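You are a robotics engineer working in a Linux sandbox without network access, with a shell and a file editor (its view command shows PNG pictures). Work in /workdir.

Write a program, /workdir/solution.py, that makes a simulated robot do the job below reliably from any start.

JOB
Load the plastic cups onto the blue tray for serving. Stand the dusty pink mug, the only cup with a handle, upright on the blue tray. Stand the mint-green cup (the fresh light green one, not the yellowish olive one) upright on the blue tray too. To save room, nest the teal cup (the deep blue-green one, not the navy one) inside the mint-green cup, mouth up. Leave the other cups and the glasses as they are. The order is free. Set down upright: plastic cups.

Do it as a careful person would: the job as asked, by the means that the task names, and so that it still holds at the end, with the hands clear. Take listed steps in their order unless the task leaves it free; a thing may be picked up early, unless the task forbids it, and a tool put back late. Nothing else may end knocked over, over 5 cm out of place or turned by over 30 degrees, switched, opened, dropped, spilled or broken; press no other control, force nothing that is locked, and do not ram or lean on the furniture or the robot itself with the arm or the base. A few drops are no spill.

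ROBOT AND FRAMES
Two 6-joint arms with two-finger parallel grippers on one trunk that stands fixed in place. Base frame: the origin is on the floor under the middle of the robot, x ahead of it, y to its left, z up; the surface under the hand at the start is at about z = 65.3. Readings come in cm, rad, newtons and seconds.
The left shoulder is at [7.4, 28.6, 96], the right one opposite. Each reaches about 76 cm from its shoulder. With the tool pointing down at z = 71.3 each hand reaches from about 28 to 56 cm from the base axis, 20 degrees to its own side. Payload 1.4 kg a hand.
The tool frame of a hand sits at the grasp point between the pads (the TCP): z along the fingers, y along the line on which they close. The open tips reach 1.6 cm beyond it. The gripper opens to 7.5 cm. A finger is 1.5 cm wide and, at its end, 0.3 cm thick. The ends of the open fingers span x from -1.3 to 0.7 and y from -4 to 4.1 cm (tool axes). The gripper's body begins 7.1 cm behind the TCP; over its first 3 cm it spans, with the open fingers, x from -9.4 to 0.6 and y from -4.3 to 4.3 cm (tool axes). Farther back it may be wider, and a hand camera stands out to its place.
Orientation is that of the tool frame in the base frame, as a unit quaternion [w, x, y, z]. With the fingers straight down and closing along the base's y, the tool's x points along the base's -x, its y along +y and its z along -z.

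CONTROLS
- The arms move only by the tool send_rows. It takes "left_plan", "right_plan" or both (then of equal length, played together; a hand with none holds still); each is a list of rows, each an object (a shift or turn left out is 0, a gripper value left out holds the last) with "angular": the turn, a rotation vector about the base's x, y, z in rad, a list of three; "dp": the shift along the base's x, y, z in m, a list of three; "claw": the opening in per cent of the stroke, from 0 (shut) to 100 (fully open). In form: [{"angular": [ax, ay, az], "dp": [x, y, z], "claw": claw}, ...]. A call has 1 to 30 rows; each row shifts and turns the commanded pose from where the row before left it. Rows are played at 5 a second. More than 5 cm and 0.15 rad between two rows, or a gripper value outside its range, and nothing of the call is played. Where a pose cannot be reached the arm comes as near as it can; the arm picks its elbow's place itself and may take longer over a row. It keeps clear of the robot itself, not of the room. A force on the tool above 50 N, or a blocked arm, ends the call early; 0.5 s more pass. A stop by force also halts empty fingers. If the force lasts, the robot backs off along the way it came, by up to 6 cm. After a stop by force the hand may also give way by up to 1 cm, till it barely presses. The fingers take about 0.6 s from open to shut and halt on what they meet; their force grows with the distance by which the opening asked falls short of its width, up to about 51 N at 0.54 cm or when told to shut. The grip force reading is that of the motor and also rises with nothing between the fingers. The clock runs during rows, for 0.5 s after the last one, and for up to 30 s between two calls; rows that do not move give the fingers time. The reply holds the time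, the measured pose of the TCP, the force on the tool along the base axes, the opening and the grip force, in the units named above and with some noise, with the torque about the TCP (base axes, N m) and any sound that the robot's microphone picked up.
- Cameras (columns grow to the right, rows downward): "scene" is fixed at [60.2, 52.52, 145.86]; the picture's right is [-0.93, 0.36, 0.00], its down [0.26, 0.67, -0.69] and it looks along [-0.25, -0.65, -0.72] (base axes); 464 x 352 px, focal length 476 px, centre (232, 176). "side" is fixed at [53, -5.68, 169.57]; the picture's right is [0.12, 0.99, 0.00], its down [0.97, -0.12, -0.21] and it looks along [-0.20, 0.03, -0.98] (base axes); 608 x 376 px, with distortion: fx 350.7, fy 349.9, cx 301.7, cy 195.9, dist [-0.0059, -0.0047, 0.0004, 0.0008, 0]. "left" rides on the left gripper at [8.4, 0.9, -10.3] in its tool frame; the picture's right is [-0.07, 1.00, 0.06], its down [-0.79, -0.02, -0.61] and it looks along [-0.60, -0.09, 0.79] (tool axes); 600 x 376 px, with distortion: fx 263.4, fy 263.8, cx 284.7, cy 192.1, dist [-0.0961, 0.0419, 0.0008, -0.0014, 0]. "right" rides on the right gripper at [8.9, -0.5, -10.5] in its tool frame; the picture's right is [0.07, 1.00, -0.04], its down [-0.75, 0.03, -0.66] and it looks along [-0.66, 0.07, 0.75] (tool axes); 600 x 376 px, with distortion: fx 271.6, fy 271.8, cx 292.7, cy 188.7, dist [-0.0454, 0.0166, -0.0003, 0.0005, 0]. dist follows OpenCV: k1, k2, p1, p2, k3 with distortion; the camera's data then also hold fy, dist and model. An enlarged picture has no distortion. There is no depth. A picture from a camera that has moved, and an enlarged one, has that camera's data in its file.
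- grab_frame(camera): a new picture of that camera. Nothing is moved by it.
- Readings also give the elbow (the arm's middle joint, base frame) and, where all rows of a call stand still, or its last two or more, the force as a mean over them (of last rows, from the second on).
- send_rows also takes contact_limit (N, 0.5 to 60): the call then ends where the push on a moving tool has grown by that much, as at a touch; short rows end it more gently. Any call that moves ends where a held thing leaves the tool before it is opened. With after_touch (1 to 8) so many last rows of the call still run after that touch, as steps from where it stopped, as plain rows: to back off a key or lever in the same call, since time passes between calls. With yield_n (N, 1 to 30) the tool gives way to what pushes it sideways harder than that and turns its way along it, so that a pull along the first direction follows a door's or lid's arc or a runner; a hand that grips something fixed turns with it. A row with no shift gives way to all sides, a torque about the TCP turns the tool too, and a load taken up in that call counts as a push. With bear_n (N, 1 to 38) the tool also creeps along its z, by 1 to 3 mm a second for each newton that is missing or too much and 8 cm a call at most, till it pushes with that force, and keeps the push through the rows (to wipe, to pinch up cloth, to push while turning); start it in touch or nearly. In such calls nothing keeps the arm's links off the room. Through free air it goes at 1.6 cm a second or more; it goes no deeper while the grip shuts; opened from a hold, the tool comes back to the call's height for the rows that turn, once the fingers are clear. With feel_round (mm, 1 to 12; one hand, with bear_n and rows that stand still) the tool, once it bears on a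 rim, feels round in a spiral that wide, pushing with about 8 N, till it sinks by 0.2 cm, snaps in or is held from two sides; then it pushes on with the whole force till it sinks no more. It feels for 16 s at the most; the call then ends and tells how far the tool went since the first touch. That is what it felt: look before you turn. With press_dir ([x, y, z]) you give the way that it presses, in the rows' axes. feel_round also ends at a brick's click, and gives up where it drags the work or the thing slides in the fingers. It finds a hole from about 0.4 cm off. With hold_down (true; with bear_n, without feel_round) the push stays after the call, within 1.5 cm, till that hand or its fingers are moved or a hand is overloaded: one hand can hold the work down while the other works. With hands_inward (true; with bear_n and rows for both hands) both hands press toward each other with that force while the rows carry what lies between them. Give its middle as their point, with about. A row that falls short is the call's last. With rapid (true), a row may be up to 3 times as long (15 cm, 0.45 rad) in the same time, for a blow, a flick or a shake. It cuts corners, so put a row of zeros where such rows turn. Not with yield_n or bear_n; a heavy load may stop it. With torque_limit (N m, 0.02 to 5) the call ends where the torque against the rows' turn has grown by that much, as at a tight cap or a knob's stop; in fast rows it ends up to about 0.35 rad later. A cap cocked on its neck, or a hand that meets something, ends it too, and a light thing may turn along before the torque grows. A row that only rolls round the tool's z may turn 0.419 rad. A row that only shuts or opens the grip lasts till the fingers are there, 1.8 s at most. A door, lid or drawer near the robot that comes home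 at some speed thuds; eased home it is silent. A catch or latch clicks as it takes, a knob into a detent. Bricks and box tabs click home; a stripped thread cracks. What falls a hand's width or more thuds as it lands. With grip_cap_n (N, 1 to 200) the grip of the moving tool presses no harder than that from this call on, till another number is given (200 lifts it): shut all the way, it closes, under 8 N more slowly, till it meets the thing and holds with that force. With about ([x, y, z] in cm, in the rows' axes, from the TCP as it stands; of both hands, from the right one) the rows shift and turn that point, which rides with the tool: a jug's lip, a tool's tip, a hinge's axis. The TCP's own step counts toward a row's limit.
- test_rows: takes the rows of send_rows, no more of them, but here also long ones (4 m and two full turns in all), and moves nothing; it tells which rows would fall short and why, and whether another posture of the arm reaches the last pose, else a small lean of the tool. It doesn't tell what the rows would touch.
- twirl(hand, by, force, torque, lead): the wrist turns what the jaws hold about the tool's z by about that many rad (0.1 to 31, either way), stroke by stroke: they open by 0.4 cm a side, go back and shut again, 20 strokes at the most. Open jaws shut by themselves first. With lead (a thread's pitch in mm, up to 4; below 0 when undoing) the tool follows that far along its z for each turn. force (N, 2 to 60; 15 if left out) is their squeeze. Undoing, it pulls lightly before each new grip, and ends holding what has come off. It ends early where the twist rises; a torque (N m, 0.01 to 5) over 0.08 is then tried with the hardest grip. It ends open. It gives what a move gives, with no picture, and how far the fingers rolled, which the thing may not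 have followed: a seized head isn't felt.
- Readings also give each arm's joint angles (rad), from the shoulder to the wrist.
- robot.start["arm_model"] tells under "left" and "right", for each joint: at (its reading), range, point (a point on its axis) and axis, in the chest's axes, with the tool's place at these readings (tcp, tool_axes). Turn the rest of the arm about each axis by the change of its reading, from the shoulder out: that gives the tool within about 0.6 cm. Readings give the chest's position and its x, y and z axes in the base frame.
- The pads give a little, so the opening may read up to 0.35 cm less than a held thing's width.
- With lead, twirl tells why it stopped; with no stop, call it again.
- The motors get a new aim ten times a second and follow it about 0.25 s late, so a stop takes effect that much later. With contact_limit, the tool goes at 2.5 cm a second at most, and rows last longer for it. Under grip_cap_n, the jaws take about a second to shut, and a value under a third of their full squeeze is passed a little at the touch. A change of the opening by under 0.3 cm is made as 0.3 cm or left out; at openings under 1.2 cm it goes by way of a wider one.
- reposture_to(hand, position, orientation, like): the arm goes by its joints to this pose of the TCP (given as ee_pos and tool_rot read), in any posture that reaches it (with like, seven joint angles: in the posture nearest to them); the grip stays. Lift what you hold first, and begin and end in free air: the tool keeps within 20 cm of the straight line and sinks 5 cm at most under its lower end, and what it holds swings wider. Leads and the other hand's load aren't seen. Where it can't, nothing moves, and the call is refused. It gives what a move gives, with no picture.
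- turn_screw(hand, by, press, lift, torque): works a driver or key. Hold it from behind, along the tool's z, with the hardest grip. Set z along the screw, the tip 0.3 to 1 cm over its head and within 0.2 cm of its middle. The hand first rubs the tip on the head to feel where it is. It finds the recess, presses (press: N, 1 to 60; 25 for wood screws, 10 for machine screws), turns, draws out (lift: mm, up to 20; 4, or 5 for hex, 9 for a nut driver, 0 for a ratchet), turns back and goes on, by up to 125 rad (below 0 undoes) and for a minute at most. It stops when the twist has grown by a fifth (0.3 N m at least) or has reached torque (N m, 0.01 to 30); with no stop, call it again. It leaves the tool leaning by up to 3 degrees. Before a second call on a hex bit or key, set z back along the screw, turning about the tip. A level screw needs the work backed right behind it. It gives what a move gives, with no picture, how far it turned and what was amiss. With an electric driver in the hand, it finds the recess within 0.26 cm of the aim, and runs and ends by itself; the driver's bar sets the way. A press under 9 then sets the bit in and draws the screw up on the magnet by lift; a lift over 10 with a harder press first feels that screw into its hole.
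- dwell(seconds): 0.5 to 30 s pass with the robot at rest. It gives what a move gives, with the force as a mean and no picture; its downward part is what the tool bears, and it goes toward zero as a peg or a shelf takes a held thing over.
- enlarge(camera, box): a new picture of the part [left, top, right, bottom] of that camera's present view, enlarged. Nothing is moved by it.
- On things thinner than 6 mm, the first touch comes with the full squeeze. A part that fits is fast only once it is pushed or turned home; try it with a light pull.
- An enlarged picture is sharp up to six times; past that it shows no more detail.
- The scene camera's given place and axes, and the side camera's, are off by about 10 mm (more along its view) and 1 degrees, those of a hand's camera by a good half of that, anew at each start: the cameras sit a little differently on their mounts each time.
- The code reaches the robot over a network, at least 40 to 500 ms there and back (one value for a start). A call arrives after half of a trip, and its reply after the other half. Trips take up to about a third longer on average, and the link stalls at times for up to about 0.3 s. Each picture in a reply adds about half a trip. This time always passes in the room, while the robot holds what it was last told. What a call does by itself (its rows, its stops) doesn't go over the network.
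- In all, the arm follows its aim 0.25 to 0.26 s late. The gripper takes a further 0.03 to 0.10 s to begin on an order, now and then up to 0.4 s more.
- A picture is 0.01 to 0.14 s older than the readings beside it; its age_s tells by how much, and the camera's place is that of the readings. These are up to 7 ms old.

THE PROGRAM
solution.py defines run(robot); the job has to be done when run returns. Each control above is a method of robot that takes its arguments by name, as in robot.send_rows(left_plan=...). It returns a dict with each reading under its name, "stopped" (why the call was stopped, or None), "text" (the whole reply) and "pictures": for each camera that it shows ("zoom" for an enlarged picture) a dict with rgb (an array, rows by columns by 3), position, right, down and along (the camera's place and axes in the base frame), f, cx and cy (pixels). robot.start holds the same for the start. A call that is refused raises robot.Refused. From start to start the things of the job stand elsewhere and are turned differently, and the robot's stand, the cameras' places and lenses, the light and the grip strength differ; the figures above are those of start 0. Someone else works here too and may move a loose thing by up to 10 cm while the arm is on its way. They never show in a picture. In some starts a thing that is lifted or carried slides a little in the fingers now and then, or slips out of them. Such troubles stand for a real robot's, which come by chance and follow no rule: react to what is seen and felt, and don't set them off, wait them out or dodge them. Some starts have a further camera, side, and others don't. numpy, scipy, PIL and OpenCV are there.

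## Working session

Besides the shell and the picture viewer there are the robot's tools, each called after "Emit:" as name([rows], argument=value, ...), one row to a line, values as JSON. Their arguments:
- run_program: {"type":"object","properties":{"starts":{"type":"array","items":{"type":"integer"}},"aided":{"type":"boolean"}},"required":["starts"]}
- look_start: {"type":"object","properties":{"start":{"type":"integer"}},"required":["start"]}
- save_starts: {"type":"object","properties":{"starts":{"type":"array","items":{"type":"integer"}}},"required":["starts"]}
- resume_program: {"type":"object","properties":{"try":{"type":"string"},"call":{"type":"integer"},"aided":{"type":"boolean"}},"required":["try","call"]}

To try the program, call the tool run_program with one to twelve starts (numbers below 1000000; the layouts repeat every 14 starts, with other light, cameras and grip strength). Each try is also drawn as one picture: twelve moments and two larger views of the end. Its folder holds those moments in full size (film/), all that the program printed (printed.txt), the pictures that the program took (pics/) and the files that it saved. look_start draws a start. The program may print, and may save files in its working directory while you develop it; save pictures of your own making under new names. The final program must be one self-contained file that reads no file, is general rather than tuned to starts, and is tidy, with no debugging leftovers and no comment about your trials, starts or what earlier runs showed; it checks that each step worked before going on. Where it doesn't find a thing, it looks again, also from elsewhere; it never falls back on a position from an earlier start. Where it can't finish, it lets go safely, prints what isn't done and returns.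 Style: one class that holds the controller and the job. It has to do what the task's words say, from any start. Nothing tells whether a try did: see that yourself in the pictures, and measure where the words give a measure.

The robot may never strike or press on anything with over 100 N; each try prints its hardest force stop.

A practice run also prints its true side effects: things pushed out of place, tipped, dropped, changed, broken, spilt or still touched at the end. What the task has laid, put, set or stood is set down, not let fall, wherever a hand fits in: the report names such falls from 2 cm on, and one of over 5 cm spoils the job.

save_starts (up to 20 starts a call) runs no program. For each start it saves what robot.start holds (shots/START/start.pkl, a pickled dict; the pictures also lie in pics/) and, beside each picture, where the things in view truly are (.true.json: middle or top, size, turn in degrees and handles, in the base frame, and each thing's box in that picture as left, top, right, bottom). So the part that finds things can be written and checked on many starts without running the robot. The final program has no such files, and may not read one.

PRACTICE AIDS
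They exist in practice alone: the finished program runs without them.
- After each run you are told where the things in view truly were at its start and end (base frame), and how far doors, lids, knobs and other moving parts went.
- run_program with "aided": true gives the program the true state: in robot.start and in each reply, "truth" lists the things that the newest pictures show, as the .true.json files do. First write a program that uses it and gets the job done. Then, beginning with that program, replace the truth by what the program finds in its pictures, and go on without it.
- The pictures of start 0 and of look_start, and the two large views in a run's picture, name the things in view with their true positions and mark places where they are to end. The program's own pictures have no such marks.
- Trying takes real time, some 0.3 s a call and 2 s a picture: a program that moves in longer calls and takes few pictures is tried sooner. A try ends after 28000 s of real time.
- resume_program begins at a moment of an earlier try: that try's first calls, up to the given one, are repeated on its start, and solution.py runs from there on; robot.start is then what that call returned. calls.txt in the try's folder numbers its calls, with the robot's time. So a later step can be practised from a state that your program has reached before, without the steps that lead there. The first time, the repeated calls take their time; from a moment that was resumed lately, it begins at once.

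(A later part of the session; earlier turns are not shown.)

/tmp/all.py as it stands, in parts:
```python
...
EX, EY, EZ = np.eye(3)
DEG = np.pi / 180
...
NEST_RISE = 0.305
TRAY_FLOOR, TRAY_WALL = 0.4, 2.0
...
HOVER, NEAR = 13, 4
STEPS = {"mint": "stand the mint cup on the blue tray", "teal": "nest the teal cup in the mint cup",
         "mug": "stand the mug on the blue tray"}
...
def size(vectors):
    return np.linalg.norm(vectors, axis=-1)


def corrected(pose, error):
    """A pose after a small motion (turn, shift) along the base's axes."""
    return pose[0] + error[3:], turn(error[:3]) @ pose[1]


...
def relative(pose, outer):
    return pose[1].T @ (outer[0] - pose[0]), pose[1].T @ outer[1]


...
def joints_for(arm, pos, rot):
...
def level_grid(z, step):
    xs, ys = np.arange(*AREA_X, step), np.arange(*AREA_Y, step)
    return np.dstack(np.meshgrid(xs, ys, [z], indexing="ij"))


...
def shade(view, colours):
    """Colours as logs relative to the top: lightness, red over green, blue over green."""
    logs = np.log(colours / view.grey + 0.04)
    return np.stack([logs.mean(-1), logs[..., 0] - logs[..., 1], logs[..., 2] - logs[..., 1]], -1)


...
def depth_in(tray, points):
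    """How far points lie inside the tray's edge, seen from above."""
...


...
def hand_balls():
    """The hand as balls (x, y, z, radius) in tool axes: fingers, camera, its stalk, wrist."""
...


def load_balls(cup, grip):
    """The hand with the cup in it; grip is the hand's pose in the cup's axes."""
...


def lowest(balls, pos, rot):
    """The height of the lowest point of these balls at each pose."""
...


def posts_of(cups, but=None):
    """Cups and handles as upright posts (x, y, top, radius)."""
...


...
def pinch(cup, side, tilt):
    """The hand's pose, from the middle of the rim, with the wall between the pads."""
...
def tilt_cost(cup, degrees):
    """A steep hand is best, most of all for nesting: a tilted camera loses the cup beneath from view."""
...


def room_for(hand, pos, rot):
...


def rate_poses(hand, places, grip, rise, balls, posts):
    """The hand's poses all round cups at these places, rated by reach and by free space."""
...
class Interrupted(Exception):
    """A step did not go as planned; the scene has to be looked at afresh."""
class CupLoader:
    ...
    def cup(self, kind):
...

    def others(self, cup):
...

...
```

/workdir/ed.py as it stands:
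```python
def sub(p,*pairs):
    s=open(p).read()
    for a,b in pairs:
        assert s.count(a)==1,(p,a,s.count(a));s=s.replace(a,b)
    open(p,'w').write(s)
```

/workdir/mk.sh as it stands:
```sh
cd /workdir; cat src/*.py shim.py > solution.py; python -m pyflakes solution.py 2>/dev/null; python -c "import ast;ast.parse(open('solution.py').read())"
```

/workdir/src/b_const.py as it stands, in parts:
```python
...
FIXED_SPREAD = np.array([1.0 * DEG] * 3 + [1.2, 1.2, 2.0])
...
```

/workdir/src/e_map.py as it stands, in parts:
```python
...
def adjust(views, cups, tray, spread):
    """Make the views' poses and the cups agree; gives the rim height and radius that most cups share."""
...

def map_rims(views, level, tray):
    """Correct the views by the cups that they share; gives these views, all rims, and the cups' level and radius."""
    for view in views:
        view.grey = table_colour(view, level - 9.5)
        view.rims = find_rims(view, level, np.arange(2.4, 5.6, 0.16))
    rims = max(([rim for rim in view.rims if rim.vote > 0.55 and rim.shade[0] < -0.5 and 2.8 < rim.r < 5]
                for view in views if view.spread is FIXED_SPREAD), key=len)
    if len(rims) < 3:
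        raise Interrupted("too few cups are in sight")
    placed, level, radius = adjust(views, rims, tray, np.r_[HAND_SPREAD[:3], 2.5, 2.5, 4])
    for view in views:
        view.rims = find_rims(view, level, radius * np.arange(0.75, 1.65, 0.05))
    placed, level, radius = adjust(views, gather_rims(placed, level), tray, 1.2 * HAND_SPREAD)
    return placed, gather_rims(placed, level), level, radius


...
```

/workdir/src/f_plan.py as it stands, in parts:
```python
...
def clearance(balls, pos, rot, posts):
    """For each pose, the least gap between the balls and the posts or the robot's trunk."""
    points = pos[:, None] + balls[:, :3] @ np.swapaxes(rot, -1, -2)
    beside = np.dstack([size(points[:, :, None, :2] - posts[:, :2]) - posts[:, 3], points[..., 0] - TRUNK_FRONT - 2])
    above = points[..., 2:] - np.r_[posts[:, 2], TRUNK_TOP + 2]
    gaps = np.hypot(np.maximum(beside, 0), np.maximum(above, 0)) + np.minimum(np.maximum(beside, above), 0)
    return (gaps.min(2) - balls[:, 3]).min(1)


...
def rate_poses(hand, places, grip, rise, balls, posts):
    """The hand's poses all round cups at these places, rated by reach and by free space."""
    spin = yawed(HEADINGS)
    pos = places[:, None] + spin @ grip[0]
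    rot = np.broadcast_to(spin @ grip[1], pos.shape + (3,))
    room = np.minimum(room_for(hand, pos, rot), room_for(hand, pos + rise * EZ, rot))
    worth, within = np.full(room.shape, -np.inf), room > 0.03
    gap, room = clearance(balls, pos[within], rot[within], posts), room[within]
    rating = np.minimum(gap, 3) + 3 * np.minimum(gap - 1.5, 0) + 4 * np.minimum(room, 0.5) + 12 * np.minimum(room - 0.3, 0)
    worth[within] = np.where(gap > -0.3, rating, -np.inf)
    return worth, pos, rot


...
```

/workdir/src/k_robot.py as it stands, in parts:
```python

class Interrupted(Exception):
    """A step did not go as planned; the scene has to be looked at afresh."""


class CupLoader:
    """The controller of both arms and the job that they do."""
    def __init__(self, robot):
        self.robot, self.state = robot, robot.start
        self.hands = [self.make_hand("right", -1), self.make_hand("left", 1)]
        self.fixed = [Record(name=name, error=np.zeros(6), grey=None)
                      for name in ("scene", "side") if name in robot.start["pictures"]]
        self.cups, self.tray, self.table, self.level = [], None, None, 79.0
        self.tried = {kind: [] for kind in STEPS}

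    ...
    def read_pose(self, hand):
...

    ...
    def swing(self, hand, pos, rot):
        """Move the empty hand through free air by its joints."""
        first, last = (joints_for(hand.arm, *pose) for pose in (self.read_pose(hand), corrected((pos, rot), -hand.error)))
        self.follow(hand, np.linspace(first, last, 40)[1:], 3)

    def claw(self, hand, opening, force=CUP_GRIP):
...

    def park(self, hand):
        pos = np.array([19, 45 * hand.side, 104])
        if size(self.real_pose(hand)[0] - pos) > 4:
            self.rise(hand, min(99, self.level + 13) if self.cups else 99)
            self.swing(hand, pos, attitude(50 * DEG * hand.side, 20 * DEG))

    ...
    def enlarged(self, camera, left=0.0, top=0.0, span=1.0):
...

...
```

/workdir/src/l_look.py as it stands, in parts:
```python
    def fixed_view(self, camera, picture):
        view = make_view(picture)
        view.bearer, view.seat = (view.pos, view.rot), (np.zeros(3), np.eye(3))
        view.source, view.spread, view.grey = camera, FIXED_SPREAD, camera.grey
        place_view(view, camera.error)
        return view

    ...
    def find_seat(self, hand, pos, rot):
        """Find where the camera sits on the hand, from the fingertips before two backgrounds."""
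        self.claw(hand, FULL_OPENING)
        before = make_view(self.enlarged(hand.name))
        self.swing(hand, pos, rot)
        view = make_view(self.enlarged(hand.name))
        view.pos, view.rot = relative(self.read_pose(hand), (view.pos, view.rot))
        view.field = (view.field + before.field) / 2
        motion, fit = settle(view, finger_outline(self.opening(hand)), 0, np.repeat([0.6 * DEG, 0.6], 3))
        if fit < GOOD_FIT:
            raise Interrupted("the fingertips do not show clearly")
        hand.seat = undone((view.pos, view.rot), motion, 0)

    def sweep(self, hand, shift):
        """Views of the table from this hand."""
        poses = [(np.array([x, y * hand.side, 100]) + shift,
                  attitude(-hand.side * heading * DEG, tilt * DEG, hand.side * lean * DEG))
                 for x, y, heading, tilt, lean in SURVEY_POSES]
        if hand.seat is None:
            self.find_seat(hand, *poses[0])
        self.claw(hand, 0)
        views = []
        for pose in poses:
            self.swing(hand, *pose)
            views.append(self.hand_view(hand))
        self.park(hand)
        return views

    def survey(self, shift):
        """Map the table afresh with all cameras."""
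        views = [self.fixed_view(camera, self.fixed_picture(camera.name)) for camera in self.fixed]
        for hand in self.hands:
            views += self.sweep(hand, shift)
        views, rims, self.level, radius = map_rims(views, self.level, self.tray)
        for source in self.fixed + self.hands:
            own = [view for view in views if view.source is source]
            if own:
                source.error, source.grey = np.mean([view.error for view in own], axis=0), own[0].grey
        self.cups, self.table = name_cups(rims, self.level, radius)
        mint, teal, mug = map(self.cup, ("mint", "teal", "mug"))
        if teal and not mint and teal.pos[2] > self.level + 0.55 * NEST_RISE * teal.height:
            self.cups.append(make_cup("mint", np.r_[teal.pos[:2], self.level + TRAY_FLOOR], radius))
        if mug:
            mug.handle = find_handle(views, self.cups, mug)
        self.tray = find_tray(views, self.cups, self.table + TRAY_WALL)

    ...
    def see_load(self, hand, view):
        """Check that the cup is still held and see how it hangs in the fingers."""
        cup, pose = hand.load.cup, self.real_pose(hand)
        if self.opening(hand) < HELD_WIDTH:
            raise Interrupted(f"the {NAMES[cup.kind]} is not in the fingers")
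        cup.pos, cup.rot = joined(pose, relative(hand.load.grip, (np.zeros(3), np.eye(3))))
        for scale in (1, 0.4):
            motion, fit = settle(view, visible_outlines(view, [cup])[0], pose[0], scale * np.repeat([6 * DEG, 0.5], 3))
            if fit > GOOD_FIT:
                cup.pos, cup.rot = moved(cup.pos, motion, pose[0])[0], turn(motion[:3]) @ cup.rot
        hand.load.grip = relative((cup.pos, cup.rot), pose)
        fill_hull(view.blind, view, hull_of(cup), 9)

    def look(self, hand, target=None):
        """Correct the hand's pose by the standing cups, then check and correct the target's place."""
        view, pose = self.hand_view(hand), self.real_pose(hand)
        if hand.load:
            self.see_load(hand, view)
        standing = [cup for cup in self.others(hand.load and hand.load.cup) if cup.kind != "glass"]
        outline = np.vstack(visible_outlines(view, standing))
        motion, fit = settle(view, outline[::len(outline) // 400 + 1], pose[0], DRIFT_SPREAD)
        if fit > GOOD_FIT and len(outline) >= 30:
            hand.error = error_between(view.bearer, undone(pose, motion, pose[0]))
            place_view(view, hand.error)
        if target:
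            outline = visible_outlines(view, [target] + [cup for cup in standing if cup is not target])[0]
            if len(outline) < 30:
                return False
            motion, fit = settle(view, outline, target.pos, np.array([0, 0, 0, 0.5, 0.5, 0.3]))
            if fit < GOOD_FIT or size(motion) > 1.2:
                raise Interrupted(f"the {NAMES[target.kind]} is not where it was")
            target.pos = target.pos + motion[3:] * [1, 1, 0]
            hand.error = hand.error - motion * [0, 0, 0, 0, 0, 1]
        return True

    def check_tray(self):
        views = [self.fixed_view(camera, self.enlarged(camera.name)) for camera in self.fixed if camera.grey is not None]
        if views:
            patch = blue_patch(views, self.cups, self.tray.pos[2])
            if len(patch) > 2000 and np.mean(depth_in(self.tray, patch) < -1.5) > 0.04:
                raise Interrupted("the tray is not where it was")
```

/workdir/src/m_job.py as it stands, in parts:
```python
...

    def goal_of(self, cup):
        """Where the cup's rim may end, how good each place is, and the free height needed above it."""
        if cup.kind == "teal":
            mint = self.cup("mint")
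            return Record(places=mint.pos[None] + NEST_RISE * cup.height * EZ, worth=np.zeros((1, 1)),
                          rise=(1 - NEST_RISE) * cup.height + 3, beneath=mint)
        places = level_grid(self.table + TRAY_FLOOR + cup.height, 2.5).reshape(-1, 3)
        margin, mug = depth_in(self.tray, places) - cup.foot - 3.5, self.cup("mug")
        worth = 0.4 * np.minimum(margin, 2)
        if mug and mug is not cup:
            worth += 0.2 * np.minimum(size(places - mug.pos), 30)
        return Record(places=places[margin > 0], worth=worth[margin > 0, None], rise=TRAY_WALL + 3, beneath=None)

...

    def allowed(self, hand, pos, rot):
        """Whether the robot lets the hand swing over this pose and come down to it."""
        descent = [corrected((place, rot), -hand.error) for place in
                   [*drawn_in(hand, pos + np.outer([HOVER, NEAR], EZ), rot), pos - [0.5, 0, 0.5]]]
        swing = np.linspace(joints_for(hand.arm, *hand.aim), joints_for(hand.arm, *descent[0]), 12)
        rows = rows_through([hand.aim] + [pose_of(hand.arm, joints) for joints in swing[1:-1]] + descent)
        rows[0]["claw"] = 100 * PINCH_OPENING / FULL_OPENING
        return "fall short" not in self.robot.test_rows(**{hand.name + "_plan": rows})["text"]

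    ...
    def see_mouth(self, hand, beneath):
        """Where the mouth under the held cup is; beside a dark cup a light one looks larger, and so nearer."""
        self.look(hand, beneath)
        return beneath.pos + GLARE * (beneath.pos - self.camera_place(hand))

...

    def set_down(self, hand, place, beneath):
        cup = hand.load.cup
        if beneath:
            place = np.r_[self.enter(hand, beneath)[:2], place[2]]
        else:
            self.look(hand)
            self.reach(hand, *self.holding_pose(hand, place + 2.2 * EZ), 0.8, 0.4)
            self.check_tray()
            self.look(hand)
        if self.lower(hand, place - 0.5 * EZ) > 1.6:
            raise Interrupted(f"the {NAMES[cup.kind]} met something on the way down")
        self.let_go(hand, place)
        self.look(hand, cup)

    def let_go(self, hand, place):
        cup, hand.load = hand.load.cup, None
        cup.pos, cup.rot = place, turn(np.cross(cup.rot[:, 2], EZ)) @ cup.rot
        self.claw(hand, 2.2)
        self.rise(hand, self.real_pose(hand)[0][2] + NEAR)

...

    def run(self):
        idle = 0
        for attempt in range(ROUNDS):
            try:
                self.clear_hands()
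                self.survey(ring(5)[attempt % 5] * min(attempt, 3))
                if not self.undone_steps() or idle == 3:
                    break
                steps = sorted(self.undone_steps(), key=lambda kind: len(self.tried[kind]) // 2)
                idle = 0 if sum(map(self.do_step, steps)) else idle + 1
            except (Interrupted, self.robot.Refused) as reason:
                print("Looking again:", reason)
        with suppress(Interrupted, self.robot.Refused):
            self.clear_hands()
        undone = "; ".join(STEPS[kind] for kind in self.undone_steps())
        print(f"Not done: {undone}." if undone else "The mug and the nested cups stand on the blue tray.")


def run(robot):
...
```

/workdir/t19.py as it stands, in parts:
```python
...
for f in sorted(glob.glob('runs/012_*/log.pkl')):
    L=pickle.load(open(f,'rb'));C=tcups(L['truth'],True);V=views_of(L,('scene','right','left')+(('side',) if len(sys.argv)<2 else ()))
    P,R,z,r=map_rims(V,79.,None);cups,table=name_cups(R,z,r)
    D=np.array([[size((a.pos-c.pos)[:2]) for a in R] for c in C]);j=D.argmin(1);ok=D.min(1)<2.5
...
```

View /workdir/v/a.png

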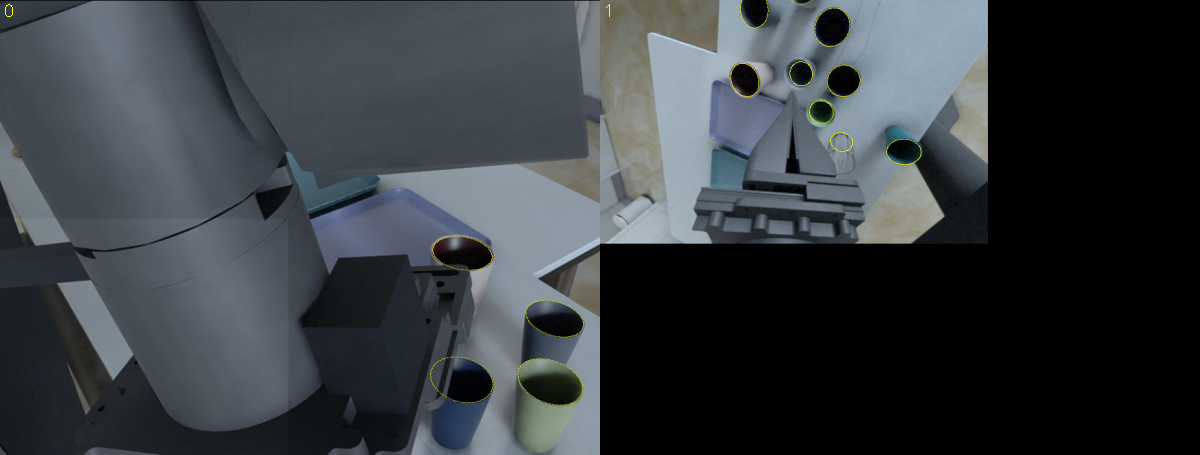

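```bash
cd /workdir && export OMP_NUM_THREADS=1 && python - <<'EOF'
from ed import sub
sub('src/e_map.py',
("""    rims = max(([rim for rim in view.rims if rim.vote > 0.55 and rim.shade[0] < -0.5 and 2.8 < rim.r < 5]
                for view in views if view.spread is FIXED_SPREAD), key=len)
    if len(rims) < 3:
        raise Interrupted("too few cups are in sight")
    placed, level, radius = adjust(views, rims, tray, np.r_""","""    placed, level, radius = adjust(views, first_guess(views), tray, np.r_"""),
("def map_rims(",'''def first_guess(views):
    """The dark mouths in the view that shows the most, at the distance at which they have a cup's usual size."""
    def mouths(view):
        return [rim for rim in view.rims if rim.vote > 0.55 and rim.shade[0] < -0.5 and rim.r < 5]

    view = max(views, key=lambda view: len(mouths(view)) + 2.5 * (view.spread is FIXED_SPREAD))
    if len(mouths(view)) < 3:
        raise Interrupted("too few cups are in sight")
    scale = 1 if view.spread is FIXED_SPREAD else USUAL_MOUTH / np.median([rim.r for rim in mouths(view)])
    return [Record(pos=view.pos + scale * (rim.pos - view.pos), r=scale * rim.r, shade=rim.shade)
            for rim in mouths(view) if scale * rim.r > 0.8 * USUAL_MOUTH]


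def map_rims('''))
open('src/b_const.py','a').write('USUAL_MOUTH = 3.2\n')
sub('t19.py',("('scene','right','left')+(('side',) if len(sys.argv)<2 else ())","['right','left']+sys.argv[1:]"),("    P,R,z,r=map_rims(V,79.,None);cups","    try: P,R,z,r=map_rims(V,79.,None)\n    except Interrupted as e: print(e);continue\n    cups"))
EOF
(python t19.py > /tmp/r1.txt & python t19.py scene > /tmp/r2.txt; wait); cat /tmp/r1.txt; echo; cat /tmp/r2.txt
```

```text
29 8 dh 0.1 mean [ 0.2  -0.06 -0.59] dev [0.22 0.28 0.1 ] gl [0.19 0.45 0.2 ] True miss []
31 8 dh -0.1 mean [ 0.09 -0.42 -0.87] dev [0.44 0.62 0.35] gl [0.65 0.63 0.15] True miss []
32 8 dh -0.3 mean [-0.09  0.74  0.61] dev [0.35 0.64 0.14] gl [0.41 0.56 0.46] True miss [('glass', [29.0, 30.0])]
33 8 dh -0.3 mean [-0.51 -0.1   0.72] dev [0.67 0.21 0.19] gl [1.48 0.31 0.61] True miss []
34 8 dh -0.5 mean [-0.15  0.74  0.5 ] dev [0.59 0.34 0.36] gl [1.07 0.28 0.34] True miss []
35 8 dh -0.0 mean [-0.47 -0.52 -0.46] dev [0.3  0.41 0.13] gl [1.05 0.33 0.13] True miss [('glass', [27.0, 26.0])]
36 8 dh -0.4 mean [-0.56  0.51  0.31] dev [0.09 0.37 0.12] gl [0.5  0.81 0.53] True miss []
37 8 dh 0.2 mean [ 0.87 -0.63 -0.68] dev [0.57 0.46 0.12] gl [0.8  0.19 0.23] True miss []
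38 8 dh -0.2 mean [ 0.19 -0.28  0.35] dev [0.17 0.09 0.11] gl [0.3  0.05 0.61] True miss []
39 8 dh -0.1 mean [-0.86 -0.13  0.24] dev [0.43 0.14 0.34] gl [0.59 0.53 0.76] True miss []
40 7 dh -0.0 mean [-0.64  0.48  0.03] dev [0.52 0.77 0.2 ] gl [1.4  0.35 0.2 ] True miss []
44 8 dh -0.0 mean [ 0.27  0.61 -0.09] dev [0.31 0.26 0.28] gl [0.44 0.18 0.18] True miss []

29 9 dh 0.1 mean [ 0.24 -0.02 -0.5 ] dev [0.25 0.23 0.22] gl [0.23 0.46 0.08] True miss []
31 9 dh -0.1 mean [-0.09 -0.23 -0.51] dev [0.17 0.42 0.13] gl [0.75 0.63 0.33] True miss []
32 9 dh -0.2 mean [0.14 0.74 0.31] dev [0.13 0.22 0.14] gl [0.22 0.26 0.24] True miss [('glass', [29.0, 30.0])]
33 9 dh -0.0 mean [ 0.11 -0.23  0.24] dev [0.26 0.31 0.14] gl [0.99 0.33 0.24] True miss []
34 9 dh -0.2 mean [0.17 0.59 0.09] dev [0.18 0.33 0.19] gl [0.77 0.17 0.19] True miss []
35 9 dh -0.0 mean [-0.21 -0.44 -0.4 ] dev [0.16 0.28 0.15] gl [0.51 0.24 0.25] True miss []
36 9 dh -0.4 mean [-0.85  0.51  0.27] dev [0.18 0.27 0.27] gl [0.1  0.87 0.52] True miss []
37 9 dh 0.3 mean [ 0.82 -0.99 -0.79] dev [0.58 0.31 0.1 ] gl [0.57 0.48 0.2 ] True miss []
38 9 dh -0.1 mean [ 0.07 -0.12  0.3 ] dev [0.14 0.13 0.26] gl [0.36 0.27 0.16] True miss []
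39 9 dh -0.0 mean [-0.28 -0.35  0.  ] dev [0.12 0.07 0.14] gl [0.11 0.19 0.04] True miss []
40 8 dh 0.3 mean [ 0.05  0.47 -0.27] dev [0.25 0.5  0.13] gl [0.88 1.03 0.23] True miss []
44 9 dh -0.1 mean [-0.02  0.62 -0.03] dev [0.26 0.21 0.15] gl [0.66 0.4  0.55] True miss []
```

```bash
cd /workdir && export OMP_NUM_THREADS=1 && python - <<'EOF'
s=open('src/m_job.py').read()
a=s.index("    def goal_of(");b=s.index("    def allowed(")
s=s[:a]+'''    def nest_goal(self, teal, mouths):
        return Record(places=mouths + NEST_RISE * teal.height * EZ, worth=np.zeros(len(mouths)),
                      rise=(1 - NEST_RISE) * teal.height + 3, beneath=self.cup("mint"))

    def goal_of(self, cup):
        """Where the cup's rim may end, how good each place is, and the free height needed above it."""
        mint, teal, mug = map(self.cup, STEPS)
        if cup is teal:
            return self.nest_goal(teal, mint.pos[None])
        places = level_grid(self.table + TRAY_FLOOR + cup.height, 2.5)
        margin = depth_in(self.tray, places) - cup.foot - 3.5
        places, worth = places[margin > 0], 0.4 * np.minimum(margin[margin > 0], 2)
        if cup is mint and mug:
            worth += 0.2 * np.minimum(size(places - mug.pos), 30)
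        if cup is mint and teal:
            nesting = [grasp.worth.max() + grasp.onward for grasp in self.grasps(teal, self.nest_goal(teal, places))]
            worth += np.max([0 * worth, *nesting], axis=0)
        return Record(places=places, worth=worth, rise=TRAY_WALL + 3, beneath=None)

    def rate_goal(self, hand, cup, grip, goal):
        headroom = cup.height + 3 if cup.kind == "mint" else goal.rise
        worth, pos, rot = rate_poses(hand, goal.places, grip, headroom, load_balls(cup, grip),
                                     posts_of(self.others(cup), goal.beneath))
        return worth + goal.worth[:, None], pos, rot

    def grasps(self, cup, goal):
        """Each kind of pinch that is within reach, rated all round the rim and for each of the goal's places."""
        for hand, side, tilt in product(self.hands, (-1, 1), range(0, 76, 5)):
            grip = pinch(cup, side, tilt * DEG)
            if lowest(hand_balls(), *grip) < TRAY_WALL - cup.height:
                continue
            (worth,), (pos,), (rot,) = rate_poses(hand, cup.pos[None], grip, NEAR, hand_balls(), posts_of(self.cups, cup))
            worth = worth - (room_for(hand, pos + cup.height * EZ, rot) < 0) - tilt_cost(cup, tilt)
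            worth -= 0.5 * self.tried[cup.kind].count((hand.name, side)) ** 2
            if worth.max() > -np.inf:
                grip = relative((cup.pos, cup.rot), (pos[worth.argmax()], rot[worth.argmax()]))
                yield Record(hand=hand, side=side, worth=worth, pos=pos, rot=rot,
                             onward=self.rate_goal(hand, cup, grip, goal)[0].max(1))

    def plan_grasp(self, cup, goal):
        """The hand and pose that suit both the cup's place and its goal best."""
        options = [(grasp.worth[k] + grasp.onward.max(), grasp, k)
                   for grasp in self.grasps(cup, goal) for k in np.argsort(-grasp.worth)[:8]]
        for worth, grasp, k in sorted(options, key=lambda option: -option[0])[:60]:
            if worth > -np.inf and self.allowed(grasp.hand, grasp.pos[k], grasp.rot[k]):
                self.tried[cup.kind].append((grasp.hand.name, grasp.side))
                return grasp.hand, grasp.pos[k], grasp.rot[k]
        return None

'''+s[b:]
open('src/m_job.py','w').write(s)
EOF
(python stub.py "range(7)" > /tmp/r1.txt & python stub.py "range(7,14)" > /tmp/r2.txt; wait); cat /tmp/r1.txt /tmp/r2.txt | grep -v "^The mug"
```

```text
0 ['mint l hd-90 t10 g3.5 r1.06', 'teal l hd-90 t10 g3.3 r0.57', 'mug r hd-6 t30 g3.2 r1.22'] gap 1.9 top 14 apart 10.6  9s
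1 ['mint l hd-18 t10 g3.5 r0.65', 'teal l hd-108 t10 g3.5 r0.64', 'mug r hd-30 t15 g3.0 r0.54'] gap 1.5 top 15 apart 10.3  7s
2 ['mint l hd-0 t15 g3.0 r0.80', 'teal l hd-90 t15 g4.0 r0.65', 'mug r hd36 t69 g1.1 r0.38'] gap 1.1 top 17 apart 16.0  8s
3 ['mint l hd-90 t10 g3.8 r0.99', 'teal l hd-78 t10 g3.4 r0.98', 'mug l hd-60 t40 g1.9 r0.49'] gap 1.6 top 15 apart 18.2  8s
4 ['mint l hd-30 t10 g3.3 r1.02', 'teal l hd-96 t10 g3.3 r1.10', 'mug l hd12 t25 g3.2 r0.50'] gap 1.8 top 16 apart 15.8  10s
5 ['mint l hd-108 t10 g4.8 r0.92', 'teal l hd-90 t10 g3.4 r0.89', 'mug l hd-66 t50 g1.5 r0.35'] gap 1.5 top 17 apart 14.6  6s
6 ['mint l hd-72 t15 g2.9 r0.83', 'teal l hd-108 t15 g3.9 r0.75', 'mug l hd-60 t50 g3.4 r0.72'] gap -0.1 top 17 apart 20.6 ('teal', ['travel', 'glide', 'pick', 'do_step', 'run'], [23.0, -1.0, 84.0]) 10s
7 ['mint l hd-90 t10 g3.0 r0.98', 'teal r hd-12 t15 g3.2 r0.59', 'mug l hd-108 t10 g3.3 r0.87'] gap 1.8 top 16 apart 12.5  13s
8 ['mint l hd-84 t10 g3.0 r0.58', 'teal l hd-114 t10 g3.1 r0.63', 'mug r hd-42 t10 g2.9 r0.97'] gap 1.3 top 15 apart 9.0  11s
9 ['mint l hd-84 t10 g3.1 r0.91', 'teal l hd-144 t10 g3.7 r0.53', 'mug l hd-18 t45 g2.9 r0.54'] gap 0.6 top 15 apart 15.0 ('mint', ['travel', 'glide', 'pick', 'do_step', 'run'], [42.0, 3.0, 78.0]) 7s
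10 ['mint l hd-90 t15 g4.2 r0.93', 'teal l hd6 t15 g3.0 r0.59', 'mug r hd-36 t55 g1.2 r0.34'] gap 1.2 top 15 apart 12.5  5s
11 ['mint l hd-6 t15 g3.5 r0.73', 'teal r hd-42 t25 g3.6 r0.76', 'mug l hd-114 t15 g2.8 r0.72'] gap 0.4 top 17 apart 10.6 ('mint', ['travel', 'glide', 'pick', 'do_step', 'run'], [45.0, -2.0, 76.0]) 6s
12 ['mint l hd-78 t15 g2.8 r0.75', 'teal l hd-18 t15 g3.0 r0.66', 'mug r hd-54 t20 g3.2 r0.63'] gap 1.2 top 19 apart 10.3  10s
13 ['mint l hd-108 t10 g4.6 r0.65', 'teal l hd-108 t10 g3.6 r0.71', 'mug r hd-24 t25 g2.9 r0.57'] gap 0.6 top 17 apart 10.0 ('teal', ['travel', 'glide', 'pick', 'do_step', 'run'], [44.0, -3.0, 76.0]) 7s
```

```bash
cd /workdir && sh mk.sh && head -2 shim.py
```

```text
NOSIDE=True
```

Emit:
run_program(starts=[175,163,179,174], aided=true)

```text
start 175: the program ran to its end; ended at 415 s after 161 calls; force stops 0; side effects: none; picture: runs/026_start175/film.png
truly, at the start (base frame, cm): mug middle [22.9, -0.2, 71.5], turned 98.0 degrees; tray middle [55.9, 8.4, 67.7], turned 88.0 degrees; mint plastic cup middle [37.6, -5.1, 71.3], turned -97.0 degrees; plastic cup middle [51.8, -14.4, 71.3], turned -17.0 degrees; slim glass middle [33.7, 10.8, 73.3], turned -23.0 degrees; floral glass middle [34.2, 18.6, 72.8], turned 27.0 degrees; faceted glass middle [33.6, 4.0, 72.4], turned 52.0 degrees; plain highball glass middle [26.9, 26.1, 73.2], turned -63.0 degrees; plastic cup middle [35.7, -13.5, 71.3], turned -73.0 degrees; navy plastic cup middle [41.3, -21.2, 71.3], turned -145.0 degrees; short glass middle [27.8, 36.0, 70.9], turned 79.0 degrees; pale grey plastic cup middle [45.2, -9.3, 71.3], turned 87.0 degrees; olive plastic cup middle [49.3, -27.1, 71.3], turned -105.0 degrees; short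 glass middle [36.1, 41.2, 70.9], turned 87.0 degrees; tray middle [56.8, 34.8, 67.7], turned 87.0 degrees
truly, at the end (base frame, cm): mug middle [57.3, 9.7, 71.9], turned -103.0 degrees; tray middle [55.9, 8.6, 67.7], turned 88.0 degrees; mint plastic cup middle [48.1, 4.1, 71.6], turned -76.0 degrees; plastic cup middle [48.1, 4.1, 74.5], turned 4.0 degrees; short glass middle [27.8, 36.0, 70.9], turned 79.0 degrees; short glass middle [32.5, 50.9, 70.9], turned 103.0 degrees; plain highball glass middle [26.9, 26.1, 73.2], turned -63.0 degrees; short glass middle [36.1, 41.2, 70.9], turned 87.0 degrees; short glass middle [33.8, 61.9, 70.9], turned 102.0 degrees; dimpled glass middle [44.4, 54.1, 70.6], turned 102.0 degrees; floral glass middle [34.2, 18.6, 72.8], turned 27.0 degrees
['mint l hd-90 t10 gap3.0 room1.01', 'teal r hd-36 t15 gap3.5 room1.08', 'mug l hd-108 t10 gap3.5 room0.87'] undone [] real 446s

start 163: the program ran to its end; ended at 548 s after 198 calls; force stops 0; side effects: none; picture: runs/026_start163/film.png
truly, at the start (base frame, cm): mug middle [62.1, 1.5, 73.7], turned 162.0 degrees; tray middle [61.5, 18.6, 69.3], turned 89.0 degrees; mint plastic cup middle [45.1, 2.6, 73.2], turned -109.0 degrees; plastic cup middle [26.3, 0.5, 73.2], turned -63.0 degrees; slim glass middle [38.4, 18.3, 75.1], turned -19.0 degrees; faceted glass middle [35.2, 9.1, 74.2], turned 37.0 degrees; floral glass middle [38.2, 26.2, 74.6], turned 31.0 degrees; plain highball glass middle [32.7, 33.6, 75.0], turned -19.0 degrees; plastic cup middle [42.4, -6.1, 73.2], turned -69.0 degrees; short glass middle [31.6, 41.6, 72.7], turned 84.0 degrees; pale grey plastic cup middle [51.7, -1.1, 73.2], turned 91.0 degrees; olive plastic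 cup middle [53.7, -20.1, 73.2], turned -90.0 degrees
truly, at the end (base frame, cm): mug middle [65.7, 13.5, 74.1], turned -160.0 degrees; tray middle [61.5, 18.6, 69.3], turned 89.0 degrees; mint plastic cup middle [52.2, 21.9, 73.6], turned -81.0 degrees; plastic cup middle [52.2, 21.9, 76.6], turned 50.0 degrees; plain highball glass middle [32.7, 33.6, 75.0], turned -19.0 degrees; short glass middle [31.6, 41.6, 72.7], turned 84.0 degrees; short glass middle [38.0, 49.5, 72.7], turned 123.0 degrees; short glass middle [34.2, 58.6, 72.7], turned 126.0 degrees; floral glass middle [38.2, 26.2, 74.6], turned 31.0 degrees; short glass middle [34.4, 69.9, 72.7], turned 106.0 degrees
['mint l hd-78 t10 gap3.0 room0.90', 'teal l hd-138 t10 gap4.2 room0.64', 't204 look: the teal cup is not where it was', 'teal l hd-90 t10 gap5.3 room0.72', 'mug l hd-12 t45 gap2.8 room0.50'] undone [] real 578s

start 179: the program ran to its end; ended at 519 s after 200 calls; force stops 0; side effects: none; picture: runs/026_start179/film.png
truly, at the start (base frame, cm): mug middle [27.2, -6.0, 72.1], turned -102.0 degrees; tray middle [62.3, 7.8, 67.9], turned 84.0 degrees; mint plastic cup middle [45.5, -5.7, 71.8], turned -115.0 degrees; plastic cup middle [59.4, -13.3, 71.8], turned 20.0 degrees; slim glass middle [38.1, 10.4, 73.7], turned -7.0 degrees; floral glass middle [41.6, 18.0, 73.1], turned 25.0 degrees; faceted glass middle [37.4, 0.4, 72.7], turned 37.0 degrees; plastic cup middle [41.9, -13.8, 71.8], turned -75.0 degrees; plain highball glass middle [33.1, 30.2, 73.5], turned -68.0 degrees; navy plastic cup middle [43.9, -23.3, 71.8], turned -128.0 degrees; short glass middle [41.2, 32.0, 71.2], turned 100.0 degrees; pale grey plastic cup middle [51.4,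 -10.0, 71.8], turned 85.0 degrees; short glass middle [42.1, 39.9, 71.2], turned 88.0 degrees; olive plastic cup middle [59.5, -24.8, 71.8], turned -78.0 degrees
truly, at the end (base frame, cm): mug middle [57.6, 12.8, 72.4], turned 61.0 degrees; tray middle [62.3, 7.8, 67.9], turned 84.0 degrees; mint plastic cup middle [53.4, 3.8, 72.2], turned -85.0 degrees; plastic cup middle [53.4, 3.8, 75.3], turned 55.0 degrees; plain highball glass middle [33.1, 30.2, 73.5], turned -68.0 degrees; short glass middle [38.9, 51.0, 71.2], turned 83.0 degrees; short glass middle [42.1, 39.9, 71.2], turned 88.0 degrees; short glass middle [41.2, 32.0, 71.2], turned 100.0 degrees; short glass middle [43.1, 60.8, 71.2], turned 100.0 degrees
['mint l hd-18 t15 gap3.3 room0.75', 'teal r hd-36 t25 gap3.2 room0.82', 't194 look: the teal cup is not where it was', 'teal r hd36 t25 gap3.2 room0.62', 'mug l hd-108 t10 gap2.9 room0.77'] undone [] real 573s

start 174: the program ran to its end; ended at 611 s after 213 calls; force stops 0; side effects: none; picture: runs/026_start174/film.png
truly, at the start (base frame, cm): mug middle [67.6, -9.8, 72.2], turned 19.0 degrees; tray middle [63.4, 6.6, 68.1], turned 93.0 degrees; mint plastic cup middle [47.3, -9.7, 71.6], turned -101.0 degrees; plastic cup middle [28.5, -9.3, 71.6], turned 175.0 degrees; slim glass middle [38.3, 5.7, 73.6], turned -35.0 degrees; floral glass middle [40.3, 13.2, 73.1], turned 34.0 degrees; plain highball glass middle [34.6, 20.1, 73.5], turned -16.0 degrees; faceted glass middle [39.0, -1.7, 72.7], turned 95.0 degrees; plastic cup middle [45.9, -18.0, 71.6], turned -66.0 degrees; navy plastic cup middle [51.9, -26.1, 71.6], turned -96.0 degrees; pale grey plastic cup middle [54.9, -15.9, 71.6], turned 123.0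 degrees; short glass middle [35.6, 27.4, 71.3], turned 116.0 degrees; olive plastic cup middle [59.6, -31.0, 71.6], turned -19.0 degrees; short glass middle [39.5, 36.1, 71.3], turned 104.0 degrees; dark grey plastic cup middle [67.7, -24.5, 71.6], turned 77.0 degrees
truly, at the end (base frame, cm): mug middle [61.6, 5.4, 72.6], turned 58.0 degrees; tray middle [63.4, 6.6, 68.1], turned 93.0 degrees; mint plastic cup middle [52.3, 11.7, 72.0], turned -129.0 degrees; plastic cup middle [52.3, 11.7, 74.7], turned -150.0 degrees; short glass middle [31.2, 46.0, 71.3], turned 137.0 degrees; short glass middle [34.4, 55.4, 71.3], turned 109.0 degrees; short glass middle [39.5, 36.1, 71.3], turned 104.0 degrees; short glass middle [35.6, 27.4, 71.3], turned 116.0 degrees; dimpled glass middle [43.7, 48.6, 70.9], turned 93.0 degrees; dimpled glass middle [37.1, 64.8, 70.9], turned 84.0 degrees; plain highball glass middle [34.6, 20.1, 73.5], turned -16.0 degrees; dimpled glass middle [43.1, 57.5, 70.9], turned 109.0 degrees
['mint l hd-0 t25 gap2.5 room0.49', 'teal l hd-90 t15 gap3.2 room0.69', 't223 look: the teal cup is not where it was', 'teal l hd-90 t15 gap3.8 room1.14', 'mug r hd-18 t40 gap3.2 room0.64'] undone [] real 642s
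```

```bash
cd /workdir && ls runs | tail -5 && wc -l src/*.py | tail -1 && for f in runs/0{13,14,2[2-6]}_*/out.txt; do python - "$f" <<'EOF'
import sys,re
f=sys.argv[1];ev=[];last=None
for l in open(f):
    m=re.search(r'LOOK (\d+) t(\d+) .* w ([\d.]+) .*tilt (\d+) depth ([-\d.]+)',l)
    if m:
        d=float(m[5])
        if last is not None and (d-last>.6 or float(m[3])<.15): ev.append('t%s w%s tilt%s d%+.1f'%(m[2],m[3],m[4],d-last))
        last=d
    elif 'LOOK' in l: last=None
    if 'TEXT' in l or 'STOP' in l: ev.append(l.strip()[:70])
if ev: print(f[5:-8],ev)
EOF
done; ls -d runs/0{13,14,2[2-6]}_* | wc -l
```

```text
025_start175
026_start163
026_start174
026_start175
026_start179
 1117 total
014_start35 ['STOP stopped in row 5 (left hand): the held thing left the tool; the c']
014_start37 ['t290 w0.32 tilt9 d+1.2']
014_start40 ['t168 w0.49 tilt5 d+0.9']
014_start44 ['TEXT right hand out of reach, approached as far as the arm can: row 1 ', 'TEXT right hand out of reach, approached as far as the arm can: row 1 ']
024_start148 ['t227 w0.32 tilt7 d+1.2']
024_start151 ['TEXT right hand out of reach, approached as far as the arm can: row 8 ']
024_start153 ['TEXT right hand out of reach, approached as far as the arm can: row 9 ']
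025_start175 ['t1500 w0.32 tilt8 d+0.7']
026_start163 ['t347 w0.45 tilt4 d+0.8']
31
```

```bash
cd /workdir && for s in 151 153; do grep -B3 -A4 "TEXT" runs/024_start$s/out.txt | cut -c1-200; done; grep -B8 -A8 "STOP" runs/014_start35/out.txt | cut -c1-220
```

```text
    fit look 194 0.81 [-0.  0. -0.] [-0.18, -0.07, 0.06]
  LOOK 27 t346 r [63.   0.5 81.1] w 2.19 err [-4.9 -0.   0.9] [-0.9 -0.7 -0.1]  mug [61.7, 4.2, 72.4] t0 | mint [55.0, 11.4, 72.2] t0 | plas [55.0, 11.4, 75.2] t0
    glide [63.   0.5 89.9] miss [-0.07, -0.2, 0.62] F [-3.5, -1.4, 1.4]
  TEXT right hand out of reach, approached as far as the arm can: row 8 (row 8: the arm is stretched; short by 2.0 cm and 0.017 rad)
Looking again: the arm fell short
    claw 0 0.0 [ 19.  -45.  104.7]
    claw 0 0.0 [ 19.1  44.7 104.3]
SURVEY t432 table 67.5536233082389 [('mug', array([62.7,  3.2, 77.8])), ('teal', array([54.9, 10.6, 80.2])), ('mint', array([54.9, 10.6, 77.5]))] 18 (array([61.6,  6.5, 69.6]), array([11.5, 16.9])) []
    fit look 177 0.75 [0. 0. 0.] [-0.15, 0.02, 0.08]
  LOOK 28 t338 r [55.7  2.6 80.4] w 2.2 err [-1.  -1.7  2.4] [-0.4 -0.6 -0.1]  mug [53.8, 8.3, 72.0] t0 | mint [51.8, 17.1, 71.6] t0 | plas [51.8, 17.1, 74.6] t0
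    glide [55.7  2.6 89. ] miss [-1.72, -1.26, 0.44] F [1.7, 0.3, -1.7]
  TEXT right hand out of reach, approached as far as the arm can: row 9 (row 9: the arm can't take that pose from this posture; short by 1.0 cm and 0.017 rad
Looking again: the arm fell short
    claw 0 0.0 [ 19.3 -44.9 105.1]
    claw 0 0.0 [ 19.   44.9 104.4]
SURVEY t426 table 67.01229605879972 [('teal', array([52.3, 16.5, 79.8])), ('mug', array([55.5,  6.7, 77.6])), ('mint', array([52.3, 16.5, 76.9]))] 14 (array([63.2,  9.9, 69. ]), array([12.6, 17.7])) [
    fit look 165 0.72 [ 0. -0.  0.] [0.07, -0.01, -0.06]
  LOOK 5 t100 l [34.4 -4.3 75.3] w 3.0 err [ 1.7 -0.7 -1. ] [ 0.   0.1 -0.1]  
    claw 0 0.49 [34.4 -4.2 75.2]
    glide [34.4 -4.2 77.2] miss [-0.31, 0.45, -0.65] F [-0.6, -0.7, -2.8]
    fit see_load 140 0.71 [-0.9 -0.5 -0.8] [-0.21, 0.02, -0.05]
    fit see_load 136 0.73 [-0.1 -0.3 -0.4] [-0.04, 0.05, 0.03]
    fit look 334 0.75 [-0.2  0.2 -0.1] [0.06, 0.03, 0.16]
  LOOK 6 t105 l [34.  -3.7 76.4] w 0.49 err [ 1.9 -0.9 -0.9] [-0.   0.1 -0.3] tilt 1 depth -0.7 tray [55.9, 8.5, 67.7] t0 | mint [37.1, -4.6, 72.6] t1
  STOP stopped in row 5 (left hand): the held thing left the tool; the commanded pose is now the measured one
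  carry to None
Looking again: stopped in row 5 (left hand): the held thing left the tool; the commanded pose is now the measured one
    claw 2.2 2.21 [34.  -3.6 81.2]
    claw 0 0.0 [ 18.9 -44.8 104.3]
    claw 0 0.0 [ 18.8  45.  104.2]
SURVEY t167 table 66.40574160552326 [('mug', array([22.5, -1.9, 76.1])), ('teal', array([ 51.5, -15.1,  75.5]))] 12 (array([55.8,  7.9, 68.4]), array([12.7, 17.7])) ['mint', 'teal', 'mug']
PLAN mug r hd66 t10 gap3.1 room0.98
    claw 3.0 3.0 [ 19.2 -45.1 104.2]
```

```bash
cd /workdir && cat > src/a_head.py <<'EOF'
"""Stand the mug and the mint cup on the blue tray, and nest the teal cup in the mint one.

Lengths are in cm and angles in rad, in the base frame. A pose is (position, rotation matrix), and a
small motion or error is (turn, shift). A cup is a cone whose place is the middle of its rim.

The table is mapped from the rims that all cameras see. The cups are about as wide as the open
gripper, so they are pinched by the wall, one finger inside and one outside. The hands lie off
their readings, so their poses are corrected by the cups in sight before each close move.
"""
from contextlib import suppress
from itertools import product
from types import SimpleNamespace as Record

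import cv2
import numpy as np
from scipy.optimize import least_squares
from scipy.spatial.transform import Rotation

EX, EY, EZ = np.eye(3)
DEG = np.pi / 180
ORIGIN = np.zeros(3), np.eye(3)
EOF
cat > src/b_const.py <<'EOF'

# The job.
NAMES = {"mint": "mint cup", "teal": "teal cup", "mug": "mug"}
STEPS = {"mint": "stand the mint cup on the blue tray",
         "teal": "nest the teal cup in the mint cup",
         "mug": "stand the mug on the blue tray"}
ROUNDS = 12                         # surveys before giving up
IDLE_ROUNDS = 3                     # surveys in a row that show no way on

# The things. Shapes are in mouth radii, so they follow the sizes that the cameras find.
SHAPES = {"cup": (1.04, 0.73, 2.89), "mug": (1.083, 0.78, 2.74), "glass": (1.06, 0.95, 3.5)}  # rim, foot, height
HUES = {"mint": (-0.43, -0.44), "teal": (-0.65, 0.11), "mug": (0.27, -0.01),  # logs of red and blue over green
        "cup": (-0.05, 0.06), "olive": (-0.07, -0.57), "navy": (-0.1, 0.26)}
HANDLE = np.array([[1.1, 0.3], [1.35, 0.34], [1.6, 0.52], [1.73, 0.85],  # out and down, in rim radii
                   [1.68, 1.2], [1.45, 1.55], [1.1, 1.8]])
TAPER = 0.108                       # slope of a cup's wall
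NEST_RISE = 0.305                   # share of its height by which a nested cup stands out
TRAY_FLOOR, TRAY_WALL = 0.4, 2.0

# The robot.
FINGER = np.array([[1.6, -0.4, 0.25], [0.4, -1.3, 0.4], [-0.7, -2.25, 0.55],  # z, far x, thickness
                   [-2.0, -3.3, 1.0], [-3.4, -4.7, 1.45], [-4.7, -7.0, 1.9],
                   [-5.4, -8.7, 2.1], [-7.4, -9.4, 2.8]])
BLADE = 19 * DEG                    # half the angle of a finger's wedge
TRUNK_FRONT, TRUNK_TOP = 17, 85
LEAST_BEND = 0.2                    # of the elbow
FRICTION_LEAD = np.array([0.002, 0.012, 0.005, 0.003, 0.003, 0])
FULL_OPENING = 7.5
MOST_ROWS = 30

# Handling.
HEADINGS = np.arange(-180, 180, 6) * DEG
HOVER, NEAR = 13, 4                 # heights above a pinch from which the hand looks
PINCH_DEPTH = 2.2
PINCH_OPENING, RELEASE_OPENING = 3.0, 2.2
HELD_WIDTH = 0.1                    # fingers that shut further are empty
CUP_GRIP, MUG_GRIP = 15, 25         # N
CREEP, CARRY_PACE = 0.08, 1.3       # cm a row

# Looking.
AREA_X, AREA_Y = (10, 92), (-46, 48)
SEARCH_LEVEL, USUAL_MOUTH = 79.0, 3.2   # height and radius at which the search for rims begins
SURVEY_HEIGHT = 100
SURVEY_POSES = ((50, 18, 100, -15, 22), (42, 2, 115, -12, 24),  # x, y and, in degrees, heading, tilt, lean
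                (33, 12, 95, -15, 18), (29, 14, 10, 6, 0))
FAINT_EDGE = 0.02                   # contrast at which an edge counts half
RIM_VOTE = 0.33                     # share of a circle that has to show
GOOD_FIT = 0.45                     # share of an outline that has to show
FEW_DASHES = 30                     # a shorter outline proves nothing
GLARE = 0.017                       # share by which a light cup beside a dark one seems too near
HAND_SPREAD = np.repeat([2.3 * DEG, 0.5], 3)                # likely error of a hand's readings,
DRIFT_SPREAD = np.array([1.3 * DEG] * 3 + [0.4, 0.4, 0.5])  # its change between two looks,
FIXED_SPREAD = np.array([1.0 * DEG] * 3 + [1.2, 1.2, 2.0])  # that of a fixed camera,
SEAT_SPREAD = np.repeat([0.6 * DEG, 0.6], 3)                # of a camera on its hand,
LOAD_SPREAD = np.repeat([6.0 * DEG, 0.5], 3)                # of a cup in the fingers
PLACE_SPREAD = np.array([0, 0, 0, 0.5, 0.5, 0.3])           # and of a standing cup


class Interrupted(Exception):
    """A step did not go as planned; the scene has to be looked at afresh."""
EOF
python - <<'EOF'
from ed import sub
sub('src/k_robot.py',('''class Interrupted(Exception):
    """A step did not go as planned; the scene has to be looked at afresh."""


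''','''# ---------------------------------------------------------------- the robot at work

'''),("None, None, 79.0","None, None, SEARCH_LEVEL"),
('''        first, last = (joints_for(hand.arm, *pose) for pose in (self.read_pose(hand), corrected((pos, rot), -hand.error)))
''','''        first = joints_for(hand.arm, *self.read_pose(hand))
        last = joints_for(hand.arm, *corrected((pos, rot), -hand.error))
'''),
('''    def park(self, hand):
''','''    def park(self, hand):
        """Take the empty hand up and out to its own side."""
'''))
sub('src/f_plan.py',('''    beside = np.dstack([size(points[:, :, None, :2] - posts[:, :2]) - posts[:, 3], points[..., 0] - TRUNK_FRONT - 2])
''','''    beside = np.dstack([size(points[:, :, None, :2] - posts[:, :2]) - posts[:, 3], points[..., 0] - TRUNK_FRONT])
'''),("TRUNK_TOP + 2","TRUNK_TOP"),
('''    rating = np.minimum(gap, 3) + 3 * np.minimum(gap - 1.5, 0) + 4 * np.minimum(room, 0.5) + 12 * np.minimum(room - 0.3, 0)
    worth[within] = np.where(gap > -0.3, rating, -np.inf)
''','''    free = np.minimum(gap, 3) + 3 * np.minimum(gap - 1.5, 0)
    easy = 4 * np.minimum(room, 0.5) + 12 * np.minimum(room - 0.3, 0)
    worth[within] = np.where(gap > -0.3, free + easy, -np.inf)
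'''))
sub('src/l_look.py',("(np.zeros(3), np.eye(3))\n        view.source","ORIGIN\n        view.source"),("(np.zeros(3), np.eye(3))))","ORIGIN))"),
("np.repeat([0.6 * DEG, 0.6], 3)","SEAT_SPREAD"),("np.repeat([6 * DEG, 0.5], 3)","LOAD_SPREAD"),("np.array([0, 0, 0, 0.5, 0.5, 0.3])","PLACE_SPREAD"),
("hand.side, 100])","hand.side, SURVEY_HEIGHT])"),(">= 30",">= FEW_DASHES"),("< 30","< FEW_DASHES"),('map(self.cup, ("mint", "teal", "mug"))','map(self.cup, STEPS)'),
('''        """Correct the hand's pose by the standing cups, then check and correct the target's place."""
''','''        """Correct the hand's pose by the standing cups, then the target's place; tells whether it shows."""
'''),
('''        """Map the table afresh with all cameras."""
''','''        """Map the table afresh with all cameras. A teal cup that stands too high hides the mint one."""
'''),
('''    def check_tray(self):
        views = [self.fixed_view(camera, self.enlarged(camera.name)) for camera in self.fixed if camera.grey is not None]
''','''    def check_tray(self):
        """Check with the fixed cameras that nobody has moved the tray."""
        views = [self.fixed_view(camera, self.enlarged(camera.name))
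                 for camera in self.fixed if camera.grey is not None]
'''))
sub('src/m_job.py',("self.claw(hand, 2.2)","self.claw(hand, RELEASE_OPENING)"),('map(self.cup, ("mint", "teal", "mug"))','map(self.cup, STEPS)'),("idle == 3","idle == IDLE_ROUNDS"),
('''"""Where the mouth under the held cup is; beside a dark cup a light one looks larger, and so nearer."""''','''"""Where the mouth under the held cup is."""'''),
("            except (Interrupted, self.robot.Refused) as reason:","            except (Interrupted, self.robot.Refused, ValueError) as reason:"),
("        with suppress(Interrupted, self.robot.Refused):","        with suppress(Interrupted, self.robot.Refused, ValueError):"),
('''    def run(self):
''','''    def run(self):
        """Survey and do what is left, until a survey shows the job done. A step that keeps failing goes last."""
'''),
('''    def set_down(self, hand, place, beneath):
''','''    def set_down(self, hand, place, beneath):
        """Lower the held cup onto the tray or into the cup beneath, let go, and see that it stands there."""
'''))
EOF
cat src/*.py > /tmp/final.py; awk 'length>118{print FILENAME": "FNR": "$0}' src/*.py; python -m pyflakes /tmp/final.py; python -m pycodestyle --max-line-length=120 /tmp/final.py | head
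```

```text
src/e_map.py: 43:         errors, shared, now = values[:count].reshape(-1, 6), values[count:count + 2], values[count + 2:].reshape(-1, 4)
src/e_map.py: 52:     start = np.r_[np.ravel([view.error for view, _ in matched]), np.median(circles[plain, 2:], axis=0), circles.ravel()]
src/m_job.py: 35:             (worth,), (pos,), (rot,) = rate_poses(hand, cup.pos[None], grip, NEAR, hand_balls(), posts_of(self.cups, cup))
src/m_job.py: 88:         return best_route(hand, self.real_pose(hand), (pos, rot), load_balls(cup, hand.load.grip), posts_of(self.others(cup)))
src/m_job.py: 94:         worth = worth - 0.4 * abs(joints_for(hand.arm, pos, rot) - joints_for(hand.arm, *self.real_pose(hand)))[..., 5]
python3.13: No module named pyflakes
python3.13: No module named pycodestyle
```

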